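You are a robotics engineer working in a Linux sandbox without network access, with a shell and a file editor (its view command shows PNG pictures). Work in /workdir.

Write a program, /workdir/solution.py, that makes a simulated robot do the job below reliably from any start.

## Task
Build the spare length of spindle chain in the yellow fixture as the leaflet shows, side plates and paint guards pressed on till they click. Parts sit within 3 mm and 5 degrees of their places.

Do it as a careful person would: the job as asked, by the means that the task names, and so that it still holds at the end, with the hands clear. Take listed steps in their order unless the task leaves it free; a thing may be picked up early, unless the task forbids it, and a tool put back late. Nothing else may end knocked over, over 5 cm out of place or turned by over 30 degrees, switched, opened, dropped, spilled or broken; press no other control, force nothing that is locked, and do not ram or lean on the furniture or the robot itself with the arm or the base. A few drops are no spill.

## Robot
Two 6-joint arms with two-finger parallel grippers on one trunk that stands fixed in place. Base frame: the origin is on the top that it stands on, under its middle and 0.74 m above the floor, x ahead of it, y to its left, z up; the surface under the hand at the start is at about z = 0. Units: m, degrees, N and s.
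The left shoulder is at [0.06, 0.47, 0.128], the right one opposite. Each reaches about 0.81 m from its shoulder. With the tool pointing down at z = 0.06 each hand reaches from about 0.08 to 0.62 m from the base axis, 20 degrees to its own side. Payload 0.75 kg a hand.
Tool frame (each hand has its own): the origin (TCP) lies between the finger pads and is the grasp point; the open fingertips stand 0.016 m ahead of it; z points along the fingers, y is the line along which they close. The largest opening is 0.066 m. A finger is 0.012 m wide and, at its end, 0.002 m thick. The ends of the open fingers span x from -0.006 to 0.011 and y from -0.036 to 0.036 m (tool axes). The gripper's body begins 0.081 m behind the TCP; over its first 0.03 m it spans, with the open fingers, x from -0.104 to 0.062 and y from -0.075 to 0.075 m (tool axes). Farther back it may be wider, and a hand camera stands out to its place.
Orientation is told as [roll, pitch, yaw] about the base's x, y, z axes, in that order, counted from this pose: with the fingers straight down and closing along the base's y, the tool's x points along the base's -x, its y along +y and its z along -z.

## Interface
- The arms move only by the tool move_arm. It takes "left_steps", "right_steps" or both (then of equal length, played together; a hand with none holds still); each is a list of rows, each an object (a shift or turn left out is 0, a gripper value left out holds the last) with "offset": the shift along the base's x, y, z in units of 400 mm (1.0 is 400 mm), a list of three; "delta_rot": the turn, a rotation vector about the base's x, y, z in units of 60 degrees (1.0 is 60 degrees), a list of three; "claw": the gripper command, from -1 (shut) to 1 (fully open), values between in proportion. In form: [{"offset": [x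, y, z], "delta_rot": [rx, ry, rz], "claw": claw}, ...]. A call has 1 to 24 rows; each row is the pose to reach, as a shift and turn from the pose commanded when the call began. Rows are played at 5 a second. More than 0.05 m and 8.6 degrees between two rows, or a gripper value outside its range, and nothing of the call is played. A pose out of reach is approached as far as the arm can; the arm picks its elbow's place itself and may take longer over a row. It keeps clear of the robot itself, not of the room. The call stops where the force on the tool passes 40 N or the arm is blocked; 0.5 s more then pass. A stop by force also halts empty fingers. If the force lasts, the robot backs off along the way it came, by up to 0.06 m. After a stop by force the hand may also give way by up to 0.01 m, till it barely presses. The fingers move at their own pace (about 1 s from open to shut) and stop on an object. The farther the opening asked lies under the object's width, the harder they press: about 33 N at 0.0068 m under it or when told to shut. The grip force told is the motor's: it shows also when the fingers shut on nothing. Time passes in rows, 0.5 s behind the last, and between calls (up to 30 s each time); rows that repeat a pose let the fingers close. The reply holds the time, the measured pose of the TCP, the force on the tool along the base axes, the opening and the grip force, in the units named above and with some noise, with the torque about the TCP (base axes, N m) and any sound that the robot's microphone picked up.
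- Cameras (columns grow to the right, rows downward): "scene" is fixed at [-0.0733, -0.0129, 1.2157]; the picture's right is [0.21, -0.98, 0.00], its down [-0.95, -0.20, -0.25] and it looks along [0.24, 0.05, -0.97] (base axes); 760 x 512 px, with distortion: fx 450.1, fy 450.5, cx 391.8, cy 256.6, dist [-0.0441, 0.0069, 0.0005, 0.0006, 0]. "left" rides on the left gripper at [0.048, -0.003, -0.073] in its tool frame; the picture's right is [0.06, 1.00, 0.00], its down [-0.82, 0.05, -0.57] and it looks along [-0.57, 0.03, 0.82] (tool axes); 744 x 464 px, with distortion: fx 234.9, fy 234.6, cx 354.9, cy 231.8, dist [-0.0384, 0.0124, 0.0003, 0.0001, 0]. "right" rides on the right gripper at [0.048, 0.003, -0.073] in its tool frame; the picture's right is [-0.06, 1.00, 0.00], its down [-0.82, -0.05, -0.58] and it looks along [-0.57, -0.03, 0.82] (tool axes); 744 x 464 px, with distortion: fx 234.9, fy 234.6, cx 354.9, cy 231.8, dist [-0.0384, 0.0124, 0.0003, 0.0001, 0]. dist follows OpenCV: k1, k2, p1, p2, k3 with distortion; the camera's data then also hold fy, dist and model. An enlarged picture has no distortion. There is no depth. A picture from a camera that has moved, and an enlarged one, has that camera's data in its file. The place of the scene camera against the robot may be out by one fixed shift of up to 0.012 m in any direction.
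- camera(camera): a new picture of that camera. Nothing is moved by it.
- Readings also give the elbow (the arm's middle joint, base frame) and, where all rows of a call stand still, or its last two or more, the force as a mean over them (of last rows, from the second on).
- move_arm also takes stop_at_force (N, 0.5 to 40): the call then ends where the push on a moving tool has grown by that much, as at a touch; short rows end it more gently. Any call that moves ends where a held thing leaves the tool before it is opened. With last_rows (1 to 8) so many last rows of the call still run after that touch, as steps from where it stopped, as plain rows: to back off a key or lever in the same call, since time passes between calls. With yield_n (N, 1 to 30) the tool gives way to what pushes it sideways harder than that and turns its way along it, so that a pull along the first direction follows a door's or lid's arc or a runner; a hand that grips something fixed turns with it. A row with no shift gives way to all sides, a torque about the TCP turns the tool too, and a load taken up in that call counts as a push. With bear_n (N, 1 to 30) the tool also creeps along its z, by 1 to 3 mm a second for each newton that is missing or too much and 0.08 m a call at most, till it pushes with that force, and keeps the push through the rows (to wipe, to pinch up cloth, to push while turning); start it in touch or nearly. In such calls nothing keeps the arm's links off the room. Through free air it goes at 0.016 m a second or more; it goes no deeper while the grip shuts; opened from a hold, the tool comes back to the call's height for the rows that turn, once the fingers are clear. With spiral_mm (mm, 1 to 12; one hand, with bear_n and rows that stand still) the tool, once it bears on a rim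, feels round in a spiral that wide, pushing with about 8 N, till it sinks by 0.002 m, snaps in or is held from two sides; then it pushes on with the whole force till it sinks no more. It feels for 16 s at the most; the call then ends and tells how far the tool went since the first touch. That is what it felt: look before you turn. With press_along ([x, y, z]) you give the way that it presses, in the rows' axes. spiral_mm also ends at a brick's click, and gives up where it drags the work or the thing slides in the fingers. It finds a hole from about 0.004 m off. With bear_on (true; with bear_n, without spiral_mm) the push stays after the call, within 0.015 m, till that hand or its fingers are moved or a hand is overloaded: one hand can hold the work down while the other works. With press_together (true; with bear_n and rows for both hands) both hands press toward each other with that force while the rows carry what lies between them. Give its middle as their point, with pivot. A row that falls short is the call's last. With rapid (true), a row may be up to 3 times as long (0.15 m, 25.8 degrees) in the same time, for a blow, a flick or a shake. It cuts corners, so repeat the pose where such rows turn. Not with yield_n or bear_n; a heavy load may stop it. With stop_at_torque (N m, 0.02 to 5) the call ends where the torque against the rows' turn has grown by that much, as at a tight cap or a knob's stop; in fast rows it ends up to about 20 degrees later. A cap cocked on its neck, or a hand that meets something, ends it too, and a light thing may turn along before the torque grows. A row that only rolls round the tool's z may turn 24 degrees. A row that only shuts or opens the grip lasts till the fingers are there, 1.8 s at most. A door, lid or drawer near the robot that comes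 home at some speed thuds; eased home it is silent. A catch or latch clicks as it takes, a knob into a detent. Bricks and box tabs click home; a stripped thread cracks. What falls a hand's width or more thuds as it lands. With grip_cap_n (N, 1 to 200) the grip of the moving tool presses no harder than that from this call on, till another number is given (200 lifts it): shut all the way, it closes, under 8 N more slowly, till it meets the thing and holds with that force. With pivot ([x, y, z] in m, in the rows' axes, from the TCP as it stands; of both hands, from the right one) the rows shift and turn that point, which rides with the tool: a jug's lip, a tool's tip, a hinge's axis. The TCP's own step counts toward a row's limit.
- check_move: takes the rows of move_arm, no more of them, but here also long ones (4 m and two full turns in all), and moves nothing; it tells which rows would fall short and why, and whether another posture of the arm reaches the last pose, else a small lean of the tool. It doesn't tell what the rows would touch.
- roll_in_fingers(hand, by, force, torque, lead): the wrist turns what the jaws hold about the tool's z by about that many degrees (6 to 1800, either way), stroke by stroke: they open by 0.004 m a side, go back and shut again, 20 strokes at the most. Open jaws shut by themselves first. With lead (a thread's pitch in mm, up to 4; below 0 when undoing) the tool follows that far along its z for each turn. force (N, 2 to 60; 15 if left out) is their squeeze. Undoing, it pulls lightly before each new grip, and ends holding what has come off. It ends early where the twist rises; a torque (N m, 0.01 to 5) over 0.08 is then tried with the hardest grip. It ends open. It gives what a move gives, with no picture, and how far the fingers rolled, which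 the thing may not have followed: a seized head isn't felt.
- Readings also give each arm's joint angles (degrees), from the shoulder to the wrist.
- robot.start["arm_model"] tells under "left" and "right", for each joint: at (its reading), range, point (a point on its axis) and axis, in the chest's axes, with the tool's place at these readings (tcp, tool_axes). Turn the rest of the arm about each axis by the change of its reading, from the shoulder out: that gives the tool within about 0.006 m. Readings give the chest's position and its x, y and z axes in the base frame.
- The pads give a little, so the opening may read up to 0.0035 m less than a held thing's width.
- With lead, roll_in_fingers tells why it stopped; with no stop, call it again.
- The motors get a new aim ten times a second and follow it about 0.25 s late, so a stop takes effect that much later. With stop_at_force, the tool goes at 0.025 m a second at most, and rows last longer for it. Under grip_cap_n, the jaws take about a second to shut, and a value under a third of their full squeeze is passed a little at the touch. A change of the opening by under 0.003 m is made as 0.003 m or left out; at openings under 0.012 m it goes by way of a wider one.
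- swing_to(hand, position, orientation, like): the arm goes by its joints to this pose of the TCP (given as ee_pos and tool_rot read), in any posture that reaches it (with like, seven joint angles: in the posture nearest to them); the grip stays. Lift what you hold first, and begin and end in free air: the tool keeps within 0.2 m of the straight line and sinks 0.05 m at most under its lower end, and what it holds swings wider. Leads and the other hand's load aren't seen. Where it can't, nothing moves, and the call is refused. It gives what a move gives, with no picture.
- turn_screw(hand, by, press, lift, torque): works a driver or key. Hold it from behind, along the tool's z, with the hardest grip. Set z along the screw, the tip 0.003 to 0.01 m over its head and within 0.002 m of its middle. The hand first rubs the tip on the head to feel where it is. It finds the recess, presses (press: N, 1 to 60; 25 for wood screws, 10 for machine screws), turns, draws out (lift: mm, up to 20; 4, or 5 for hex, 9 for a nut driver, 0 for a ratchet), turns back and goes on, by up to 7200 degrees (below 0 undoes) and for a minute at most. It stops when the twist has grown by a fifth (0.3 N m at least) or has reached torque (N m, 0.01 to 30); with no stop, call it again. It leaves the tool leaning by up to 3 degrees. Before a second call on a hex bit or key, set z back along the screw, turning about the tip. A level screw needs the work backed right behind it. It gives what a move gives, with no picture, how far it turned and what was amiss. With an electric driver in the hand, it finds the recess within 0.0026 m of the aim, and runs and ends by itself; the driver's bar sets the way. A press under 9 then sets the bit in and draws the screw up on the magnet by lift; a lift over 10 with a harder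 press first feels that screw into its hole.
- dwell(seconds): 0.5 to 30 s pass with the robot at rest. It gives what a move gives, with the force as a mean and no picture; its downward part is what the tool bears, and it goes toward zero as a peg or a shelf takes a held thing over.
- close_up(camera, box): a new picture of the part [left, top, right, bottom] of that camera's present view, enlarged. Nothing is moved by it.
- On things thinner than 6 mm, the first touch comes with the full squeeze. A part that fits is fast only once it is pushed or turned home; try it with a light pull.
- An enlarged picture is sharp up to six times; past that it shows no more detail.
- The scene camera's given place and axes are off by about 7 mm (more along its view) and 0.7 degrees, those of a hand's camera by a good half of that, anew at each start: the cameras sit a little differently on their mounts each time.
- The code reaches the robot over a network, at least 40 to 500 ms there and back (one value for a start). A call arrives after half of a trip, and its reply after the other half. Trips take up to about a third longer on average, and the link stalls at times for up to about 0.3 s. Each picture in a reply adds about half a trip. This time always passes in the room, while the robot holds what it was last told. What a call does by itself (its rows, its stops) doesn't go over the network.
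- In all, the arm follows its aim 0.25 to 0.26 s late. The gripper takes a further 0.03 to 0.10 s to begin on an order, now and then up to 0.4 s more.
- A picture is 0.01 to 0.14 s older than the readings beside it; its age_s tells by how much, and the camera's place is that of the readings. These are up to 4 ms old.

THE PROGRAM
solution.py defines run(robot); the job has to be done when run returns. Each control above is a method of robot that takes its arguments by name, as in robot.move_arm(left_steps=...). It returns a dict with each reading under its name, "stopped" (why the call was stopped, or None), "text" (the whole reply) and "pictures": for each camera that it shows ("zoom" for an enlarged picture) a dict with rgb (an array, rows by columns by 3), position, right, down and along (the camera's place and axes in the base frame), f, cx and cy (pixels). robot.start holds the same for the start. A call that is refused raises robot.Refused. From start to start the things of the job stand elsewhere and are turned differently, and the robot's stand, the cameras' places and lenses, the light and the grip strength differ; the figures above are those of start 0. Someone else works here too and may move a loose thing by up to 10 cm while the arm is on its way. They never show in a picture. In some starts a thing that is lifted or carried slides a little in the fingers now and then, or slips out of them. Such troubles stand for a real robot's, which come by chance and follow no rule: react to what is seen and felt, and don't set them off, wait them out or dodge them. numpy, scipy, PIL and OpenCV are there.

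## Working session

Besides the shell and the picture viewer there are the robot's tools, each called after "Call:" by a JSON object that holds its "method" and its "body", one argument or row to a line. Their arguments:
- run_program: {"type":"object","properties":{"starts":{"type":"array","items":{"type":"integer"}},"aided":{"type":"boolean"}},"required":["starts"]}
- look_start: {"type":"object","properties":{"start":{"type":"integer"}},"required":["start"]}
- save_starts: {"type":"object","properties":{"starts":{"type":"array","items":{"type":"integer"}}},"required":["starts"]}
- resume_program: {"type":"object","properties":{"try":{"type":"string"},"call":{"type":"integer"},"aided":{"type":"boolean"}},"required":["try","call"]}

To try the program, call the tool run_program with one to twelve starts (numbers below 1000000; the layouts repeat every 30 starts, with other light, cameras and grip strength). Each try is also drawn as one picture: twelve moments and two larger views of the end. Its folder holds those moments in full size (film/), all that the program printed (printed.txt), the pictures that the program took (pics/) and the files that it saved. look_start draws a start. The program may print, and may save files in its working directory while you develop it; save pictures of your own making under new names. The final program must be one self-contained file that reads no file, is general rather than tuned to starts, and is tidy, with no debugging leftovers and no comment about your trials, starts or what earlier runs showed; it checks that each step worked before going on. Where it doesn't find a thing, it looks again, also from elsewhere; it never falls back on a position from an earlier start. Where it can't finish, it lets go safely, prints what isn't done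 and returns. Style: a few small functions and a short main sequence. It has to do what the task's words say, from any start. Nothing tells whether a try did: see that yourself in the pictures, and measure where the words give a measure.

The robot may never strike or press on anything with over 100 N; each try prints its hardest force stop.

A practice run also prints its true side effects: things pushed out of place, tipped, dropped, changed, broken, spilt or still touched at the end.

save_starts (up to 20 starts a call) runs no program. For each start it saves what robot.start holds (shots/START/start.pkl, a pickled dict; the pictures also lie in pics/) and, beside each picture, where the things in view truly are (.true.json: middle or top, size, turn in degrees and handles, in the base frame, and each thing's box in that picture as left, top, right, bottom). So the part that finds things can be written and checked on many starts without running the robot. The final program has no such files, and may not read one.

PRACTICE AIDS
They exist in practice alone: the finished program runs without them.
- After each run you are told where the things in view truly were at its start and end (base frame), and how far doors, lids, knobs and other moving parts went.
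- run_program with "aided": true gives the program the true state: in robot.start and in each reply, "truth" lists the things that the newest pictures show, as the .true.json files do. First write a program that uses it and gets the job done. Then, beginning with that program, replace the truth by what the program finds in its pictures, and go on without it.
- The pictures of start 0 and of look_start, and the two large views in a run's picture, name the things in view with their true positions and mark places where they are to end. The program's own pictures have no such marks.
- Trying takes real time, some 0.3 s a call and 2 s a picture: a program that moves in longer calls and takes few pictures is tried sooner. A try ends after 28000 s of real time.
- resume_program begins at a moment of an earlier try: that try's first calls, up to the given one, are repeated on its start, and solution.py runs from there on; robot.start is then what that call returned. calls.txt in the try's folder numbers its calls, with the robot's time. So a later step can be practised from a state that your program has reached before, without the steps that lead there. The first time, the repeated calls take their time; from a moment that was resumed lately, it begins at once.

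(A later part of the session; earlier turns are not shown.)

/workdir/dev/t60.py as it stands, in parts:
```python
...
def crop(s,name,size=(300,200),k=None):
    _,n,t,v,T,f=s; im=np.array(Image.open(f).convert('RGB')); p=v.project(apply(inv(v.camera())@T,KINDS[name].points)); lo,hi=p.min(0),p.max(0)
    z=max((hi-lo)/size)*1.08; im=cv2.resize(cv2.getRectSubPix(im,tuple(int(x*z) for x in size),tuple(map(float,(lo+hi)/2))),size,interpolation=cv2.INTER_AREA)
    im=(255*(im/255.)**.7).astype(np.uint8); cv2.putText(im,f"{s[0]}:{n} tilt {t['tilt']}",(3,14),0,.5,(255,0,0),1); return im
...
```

View /workdir/pics/m.png

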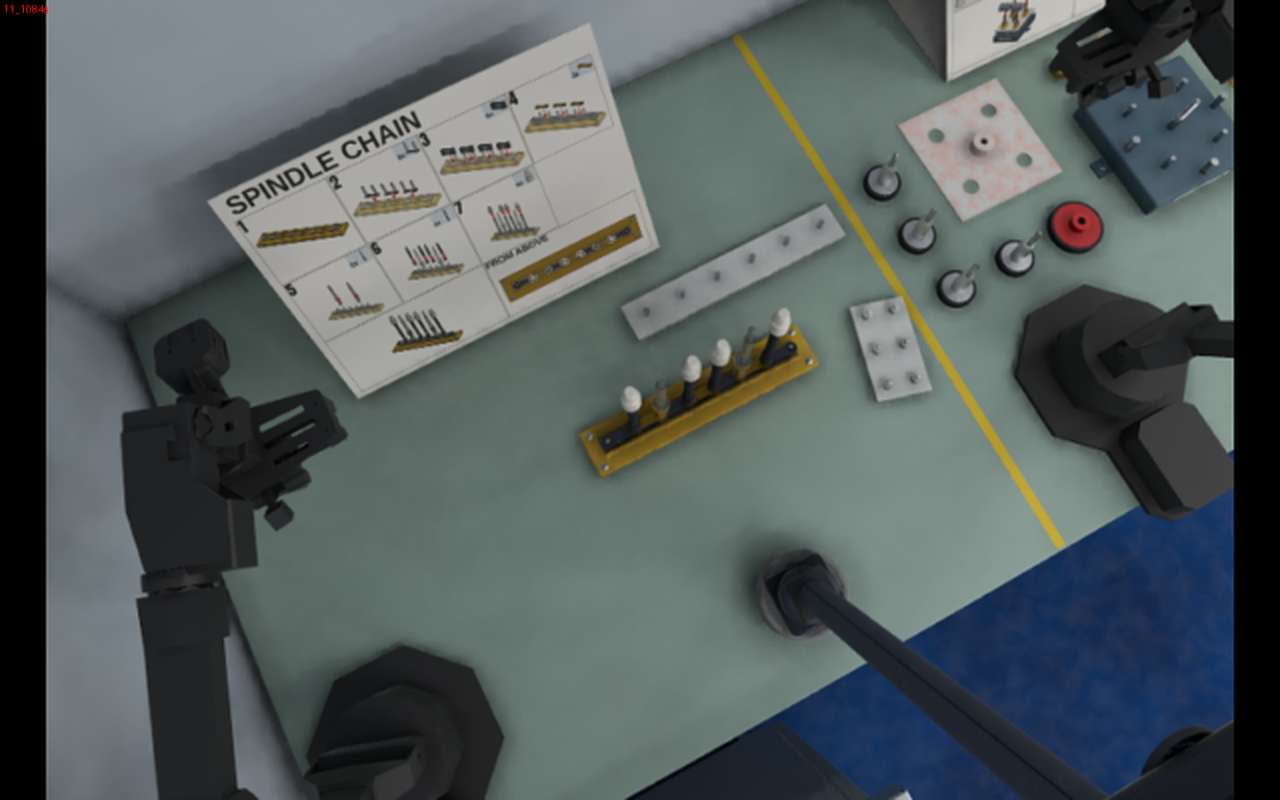

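View /workdir/runs/035_start203/film.png

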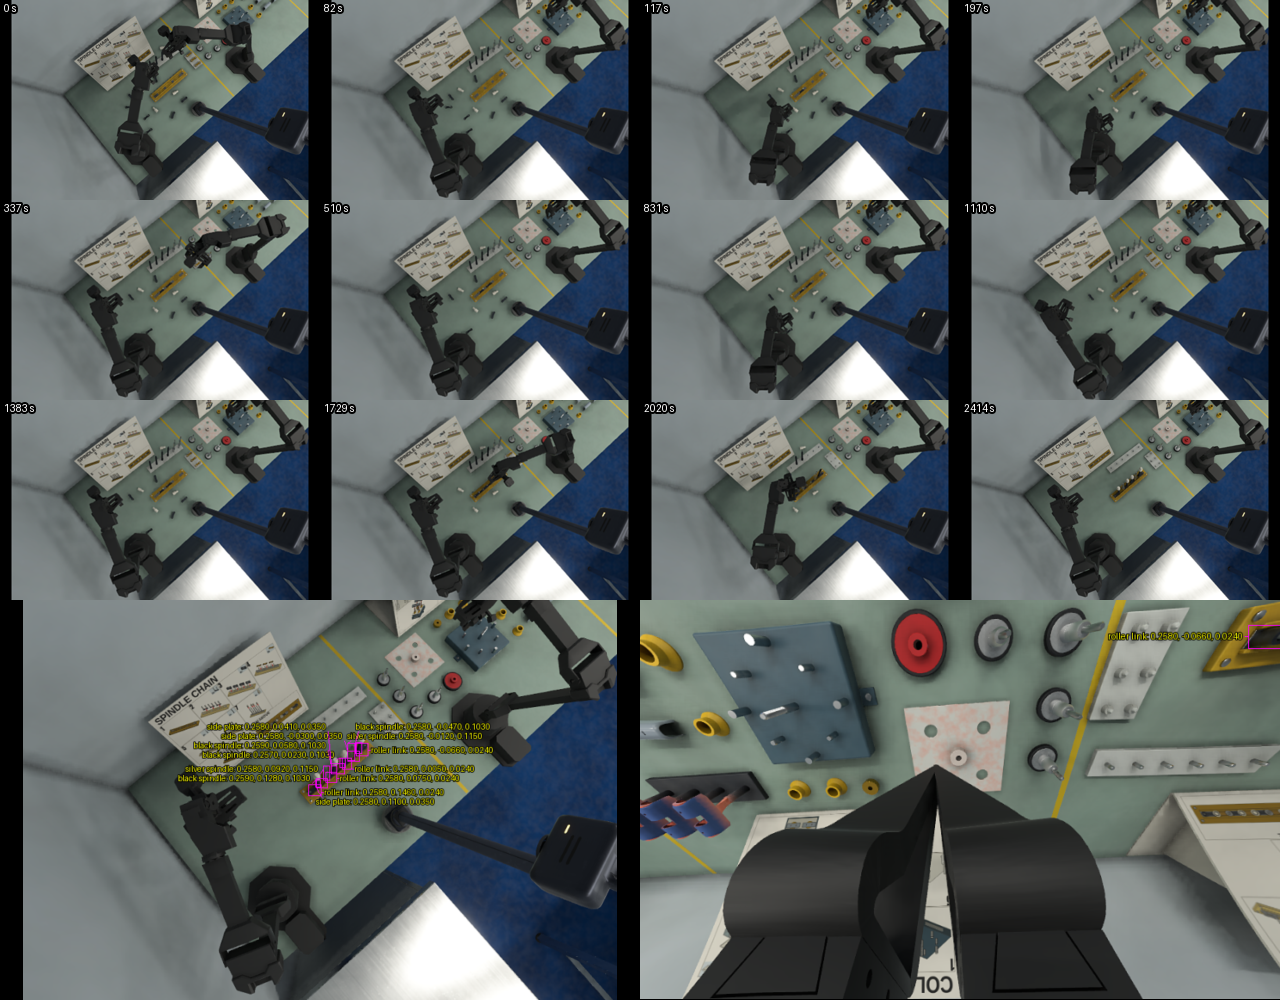

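```bash
cd /workdir && sed -n 1570,1775p solution.py
```

```text
        hand.lift((-3 - height(hand, goal)) * MM, 0.005, stop_at_force=12)


def set_in(cell, hand, step, goal):
    """Carries the held part to its seat, lowers it in by sight and lets go."""
    thing, seat, hand.clicked = hand.held, inv(cell.fixture.pose) @ goal, False
    for along in AIMS_ALONG_VIEW:
        seat, place = line_up(cell, hand, step, seat)
        solids = built(cell, seat)
        hand.line(raised(place, (step.entry + 6) * MM) @ inv(hand.in_hand), 0.008)
        goal = measure(hand, solids, place)
        aside = along * step.aim * unit((goal - hand.camera(hand.read))[:3, 3] * (1, 1, 0)) + (step.entry + 2.5) * Z
        hand.settle(pose(aside * MM) @ goal @ inv(hand.in_hand), hand.in_hand[:3, 3], step.aim * MM)
        slide_down(hand, step, goal)
        goal = measure(hand, solids, place, widely=True)
        if height(hand, goal) < step.proud and norm((hand.part() - goal)[:2, 3]) < 4 * MM or hand.clicked:
            let_go(hand)
            return check_seated(cell, hand, thing, step, place, seat)
        hand.lift((step.entry + 25 - height(hand, goal)) * MM, 0.006)
    raise Trouble(f'a {step.kind.name} does not go in')


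def check_seated(cell, hand, thing, step, place, seat):
    """Makes sure that the part which was let go sits in its place."""
    kind, solids, view = thing.kind, built(cell, seat), hand.look(around(thing.kind, place, 0.03))
    goal = find_seat(view, kind, solids, place, [(kind.solids, place)])
    T, score, _ = fit([view], kind.solids, goal, [2 * MM] * 3 + [0.05] * 3, np.array([6, 3, 1.5, 1]) * MM, [(solids, goal)])
    if score < 0.4 and kind is not GUARD:
        T, score = fit_askew([view], kind, T, [(solids, goal)])
    off = inv(goal) @ T
    thing.pose = cell.fixture.pose @ seat @ off
    amiss = norm(off[:2, 3]) > 3 * MM or off[2, 3] > (3 + 3 * (kind is GUARD)) * MM or off[2, 2] < np.cos(step.lean * DEG)
    if not hand.clicked and (amiss if score > 0.3 else kind is not GUARD):
        if score < 0.4:
            cell.lose(thing)
        raise Trouble(f'a {kind.name} does not sit in its place')
    thing.pose, thing.seat, thing.loose = cell.fixture.pose @ seat, seat, kind.presses is not None and not hand.clicked


def plan_press(cell, thing):
    """The hand, and its pose on the thing, that can press it with the least strain."""
    tools, ways = (thing.kind.turns[:, None] @ thing.kind.presses).reshape(-1, 4, 4), []
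    for hand in cell.hands:
        q = joints_for(hand.shoulder, raised(thing.pose @ tools, np.array([[0], [0.02]])))
        costs = strain(q).max(0) + norm(bend(q[0], 30), axis=1) / (3 * DEG) + 8 * norm(tools[:, :2, 2], axis=1)
        costs += cell.doubt * RANDOM.uniform(0, 2, len(costs))
        ways += [(cost, hand, tool, q[:, k]) for k, (cost, tool) in enumerate(zip(costs, tools)) if cost < np.inf]
    for cost, hand, tool, q in sorted(ways, key=lambda way: way[0]):
        if clearance(hand, cell.obstacles(hand, thing, arms=False), q, 0).min() > 2.5 * MM:
            return hand, tool
    raise Trouble(f'no hand can press a {thing.kind.name}')


def push_till_click(hand, goal):
    """Pushes straight down from a touch at the goal, harder and harder, steering against any drift of the fingertips."""
    touch, q, aside = hand.aim, hand.joints(), np.zeros(3)

    def aims(forces, shifts):
        return joints_for(hand.shoulder, pose(shifts) @ chain(hand.shoulder, touch + bend(q, forces))[-1])

    for force in PUSHES:
        hand.follow(aims([force - 2, force, force], aside), stop_at_force=40)
        miss = hand.miss(goal, TIPS)
        if hand.clicked or hand.aim is None or norm(miss) > 0.016:
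            break
        aside = aside - 0.5 * miss * (1, 1, 0)
    if hand.aim is not None:
        shares = np.array([0.6, 0.3, 0])
        hand.follow(aims(force * shares, np.outer(shares, aside)))


def press(cell, thing):
    """Presses a part down with the shut fingertips till it clicks."""
    hand, tool = plan_press(cell, thing)
    cell.move(hand, raised(thing.pose @ tool, 0.02), 0)
    locate(cell, hand)
    seen, others = Thing(thing.kind, thing.pose), [(other.kind.solids, other.pose) for other in cell.seated() if other is not thing]
    for widely, above in ((True, 8 * MM), (False, 2 * MM)):
        if not spot(hand, seen, widely, [3 * MM, 3 * MM, 2 * MM, 0.01, 0.01, 0.01], others) and widely:
            if cell.doubt > 0.5:
                cell.lose(thing)
            raise Trouble(f'a {thing.kind.name} is not seen in its place')
        hand.line(raised(seen.pose @ tool, above), 0.008)
    hand.clicked = False
    hand.settle(raised(seen.pose @ tool, 2 * MM), TIPS, 1.2 * MM)
    hand.lift(-4 * MM, 0.003)
    push_till_click(hand, seen.pose @ tool)
    hand.lift(0.022)
    thing.loose = not hand.clicked
    if thing.loose:
        raise Trouble(f'a {thing.kind.name} has not clicked')


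# ---------------------------------------------------------------- the job


def foreseen(cell):
    """The cell as it will be when only the guards are left."""
    later = copy(cell)
    later.things = ([thing for thing in cell.things if thing.kind in (FIXTURE, GUARD, *STANDS) or thing.seat is not None]
                    + [Thing(step.kind, T) for step in LEAFLET_STEPS[:-1] for T in cell.seats(step)])
    return later


def move_aside(cell, later, things, goals, limit):
    """Lays one of the things where it is easier to take; tells whether there was a way to."""
    plan = min((find_detour(cell, later, thing, goals, limit) for thing in things), key=lambda plan: plan.cost, default=Plan())
    if plan.hand:
        take(cell, plan)
        lay_down(cell, plan.hand, plan.goal)
    return bool(plan.hand)


def free_a_guard(cell):
    """Moves a guard that the chain would box in; tells whether there was one."""
    later = foreseen(cell)
    boxed = [guard for guard in cell.all(GUARD) if best_plan(later, [guard], [guard.pose], GUARD.holds + GUARD.spare).cost > AWKWARD]
    return move_aside(cell, later, boxed, cell.seats(LEAFLET_STEPS[-1]), AWKWARD)


def turn_over(cell, plate):
    """Takes a side plate off again and topples it onto its other face; tells whether there was a way to."""
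    plan = best_plan(cell, [plate], free_places(cell, plate, ON_END), SIDE_PLATE.holds + SIDE_PLATE.spare)
    if plan.hand:
        plate.seat = None
        take(cell, plan)
        lay_down(cell, plan.hand, plan.goal)
    return bool(plan.hand)


def advance(cell, step):
    """Does the next thing that a step of the leaflet needs. A plate that will not click after a fall may be upside down."""
    for thing in cell.all(step.kind):
        if thing.seat is not None and thing.loose:
            suspect = step.kind is SIDE_PLATE and step.kind in cell.upset and cell.doubt >= 1
            return suspect and turn_over(cell, thing) or press(cell, thing)
    if step.kind in cell.missing() or not all(cell.all(kind) for kind in STANDS):
        survey(cell)
    things = cell.next_parts(step.kind)
    if not things:
        raise Trouble(f'a {step.kind.name} is not to be found')
    if step.kind is not GUARD and free_a_guard(cell):
        return
    for thing in things:
        tried = sum(kind is thing.kind and norm(apply(T, kind.middle) - thing.middle()) < 0.02 for kind, T in cell.vacated)
        if tried % 3 == 2 and not threaded(cell, thing):
            cell.vacated.append((thing.kind, thing.pose))
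            return nudge(cell, thing)
    plan = best_plan(cell, things, cell.seats(step), step.kind.holds)
    if plan.cost > AWKWARD and move_aside(cell, cell, things, cell.seats(step), plan.cost - 2):
        return
    if not plan.hand:
        nudge(cell, things[0])
        raise Trouble(f'no hand can bring a {step.kind.name} to its place')
    take(cell, plan)
    set_in(cell, plan.hand, step, plan.goal)


def recover(cell):
    """Lifts the hands clear, lays down what they still hold and takes them to their rests."""
    for hand in cell.hands:
        if hand.held:
            hand.set_gap(0)
            if hand.gap < 2 * MM:
                hand.held.pose = hand.part()
                cell.lose(hand.held)
                hand.held = None
        if clearance(hand, cell.obstacles(hand), hand.joints()[None], hand.gap)[0] < 0.02:
            hand.lift(0.04)
        if hand.held:
            put_away(cell, hand)
    for hand in cell.hands[::-1]:
        cell.rest(hand)


def persist(cell, done, action, tries=16):
    """Repeats an action till its work is done, recovering from what goes wrong; tells whether it was done."""
    failed = False
    while tries > 0 and not done():
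        try:
            if failed:
                recover(cell)
            failed = False
            action()
            cell.doubt = 0.0
        except (Trouble, ValueError, cell.hands[0].robot.Refused) as trouble:
            print('Trying again:', trouble)
            failed, cell.doubt = True, min(cell.doubt + 0.5, 3)
        tries -= 1 if failed else 0.15
    return done()


def left_to_do(cell, step):
    return len(step.places) - sum(not thing.loose for thing in cell.all(step.kind))


def run(robot):
    cell = Cell(robot)
    if persist(cell, lambda: cell.fixture, lambda: survey(cell), 1.5):
        for step in LEAFLET_STEPS:
            if not persist(cell, lambda: not left_to_do(cell, step), lambda: advance(cell, step)):
                break
    persist(cell, lambda: all(not hand.held and cell.resting(hand) for hand in cell.hands), lambda: recover(cell), 4)
    undone = [f'{left_to_do(cell, step)} x {step.kind.name}' for step in LEAFLET_STEPS if left_to_do(cell, step)]
    print('Not done: ' + ', '.join(undone) if undone else 'The chain is built.')
```

```bash
cd /workdir && rm -f pics/m.png && python3 - <<'E'
import glob
from PIL import Image, ImageDraw
tiles=[]
for s,box,idx in ((200,(230,100,470,280),(0,2,3,4,5,6,7,8,9,10,11)),):
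    fs=sorted(glob.glob(f'runs/035_start{s}/film/*.png'))
    for i in idx:
        t=Image.open(fs[i]).convert('RGB').crop(box).resize((480,360),Image.LANCZOS)
        ImageDraw.Draw(t).text((4,4),fs[i].split('/')[-1],fill=(255,0,0)); tiles.append(t)
W=Image.new('RGB',(1920,1080))
for k,t in enumerate(tiles): W.paste(t,((k%4)*480,(k//4)*360))
W.save('pics/m.png')
E
awk '{d=$2-p; if(d>20) print $0, "gap", d; p=$2}' runs/035_start200/calls.txt
```

```text
28 82.5 s move_arm gap 29.2
50 146.8 s move_arm gap 23.4
610 1187.4 s move_arm gap 34.5
```

View /workdir/pics/m.png

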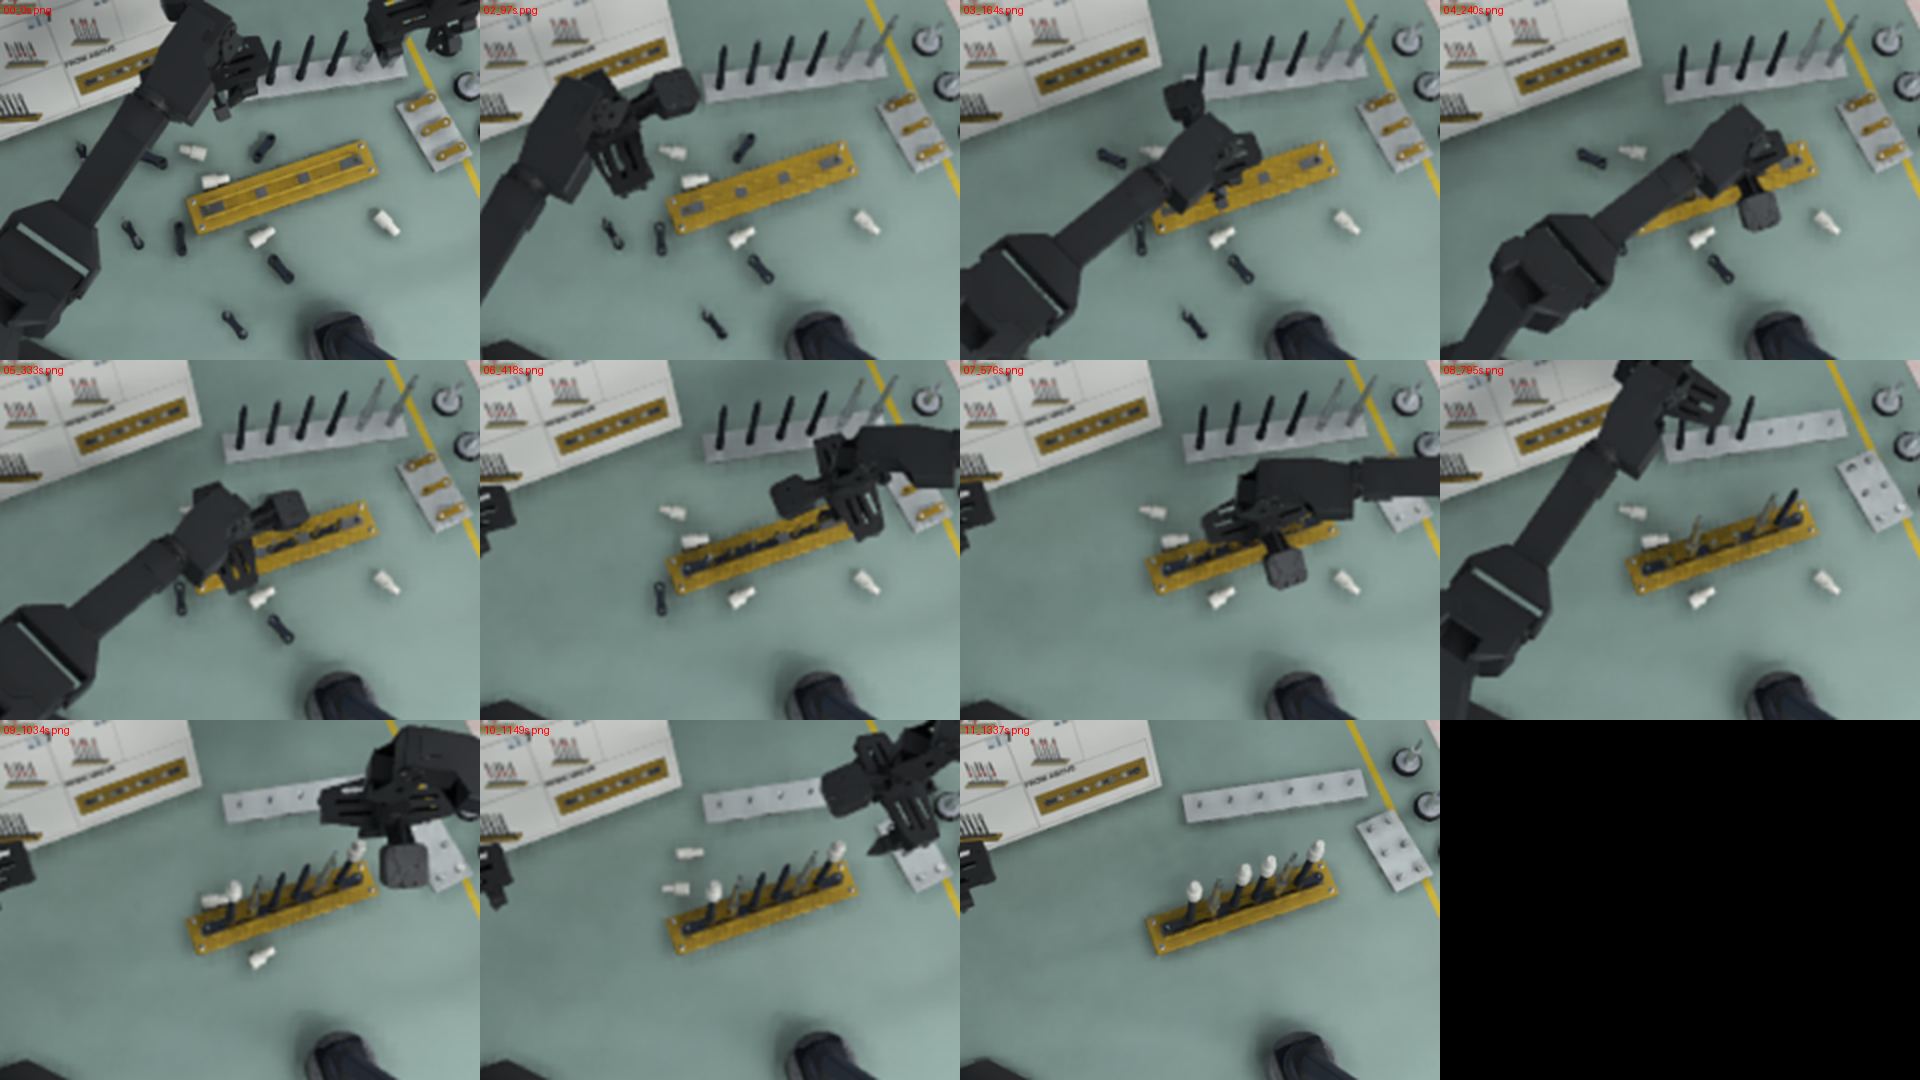

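```bash
cd /workdir && for s in 200 201 202 203 204 205 206 207 208 209; do cmp solution.py runs/035_start$s/solution.py || echo differs $s; done; echo compared; grep -n -E "open\(|pickle|imwrite|imread|truth|np\.(save|load)|time\.sleep|start [0-9]+|TODO|debug" solution.py; grep -n -E "^(import|from) " solution.py; grep -n "print(" solution.py
```

```text
compared
6:from collections import namedtuple
7:from copy import copy
8:from functools import cached_property
9:from itertools import islice, product
11:import cv2
12:import numpy as np
13:from scipy.ndimage import gaussian_filter1d
14:from scipy.spatial import ConvexHull
15:from scipy.spatial.transform import Rotation
16:from scipy.special import expit
1756:            print('Trying again:', trouble)
1774:    print('Not done: ' + ', '.join(undone) if undone else 'The chain is built.')
```

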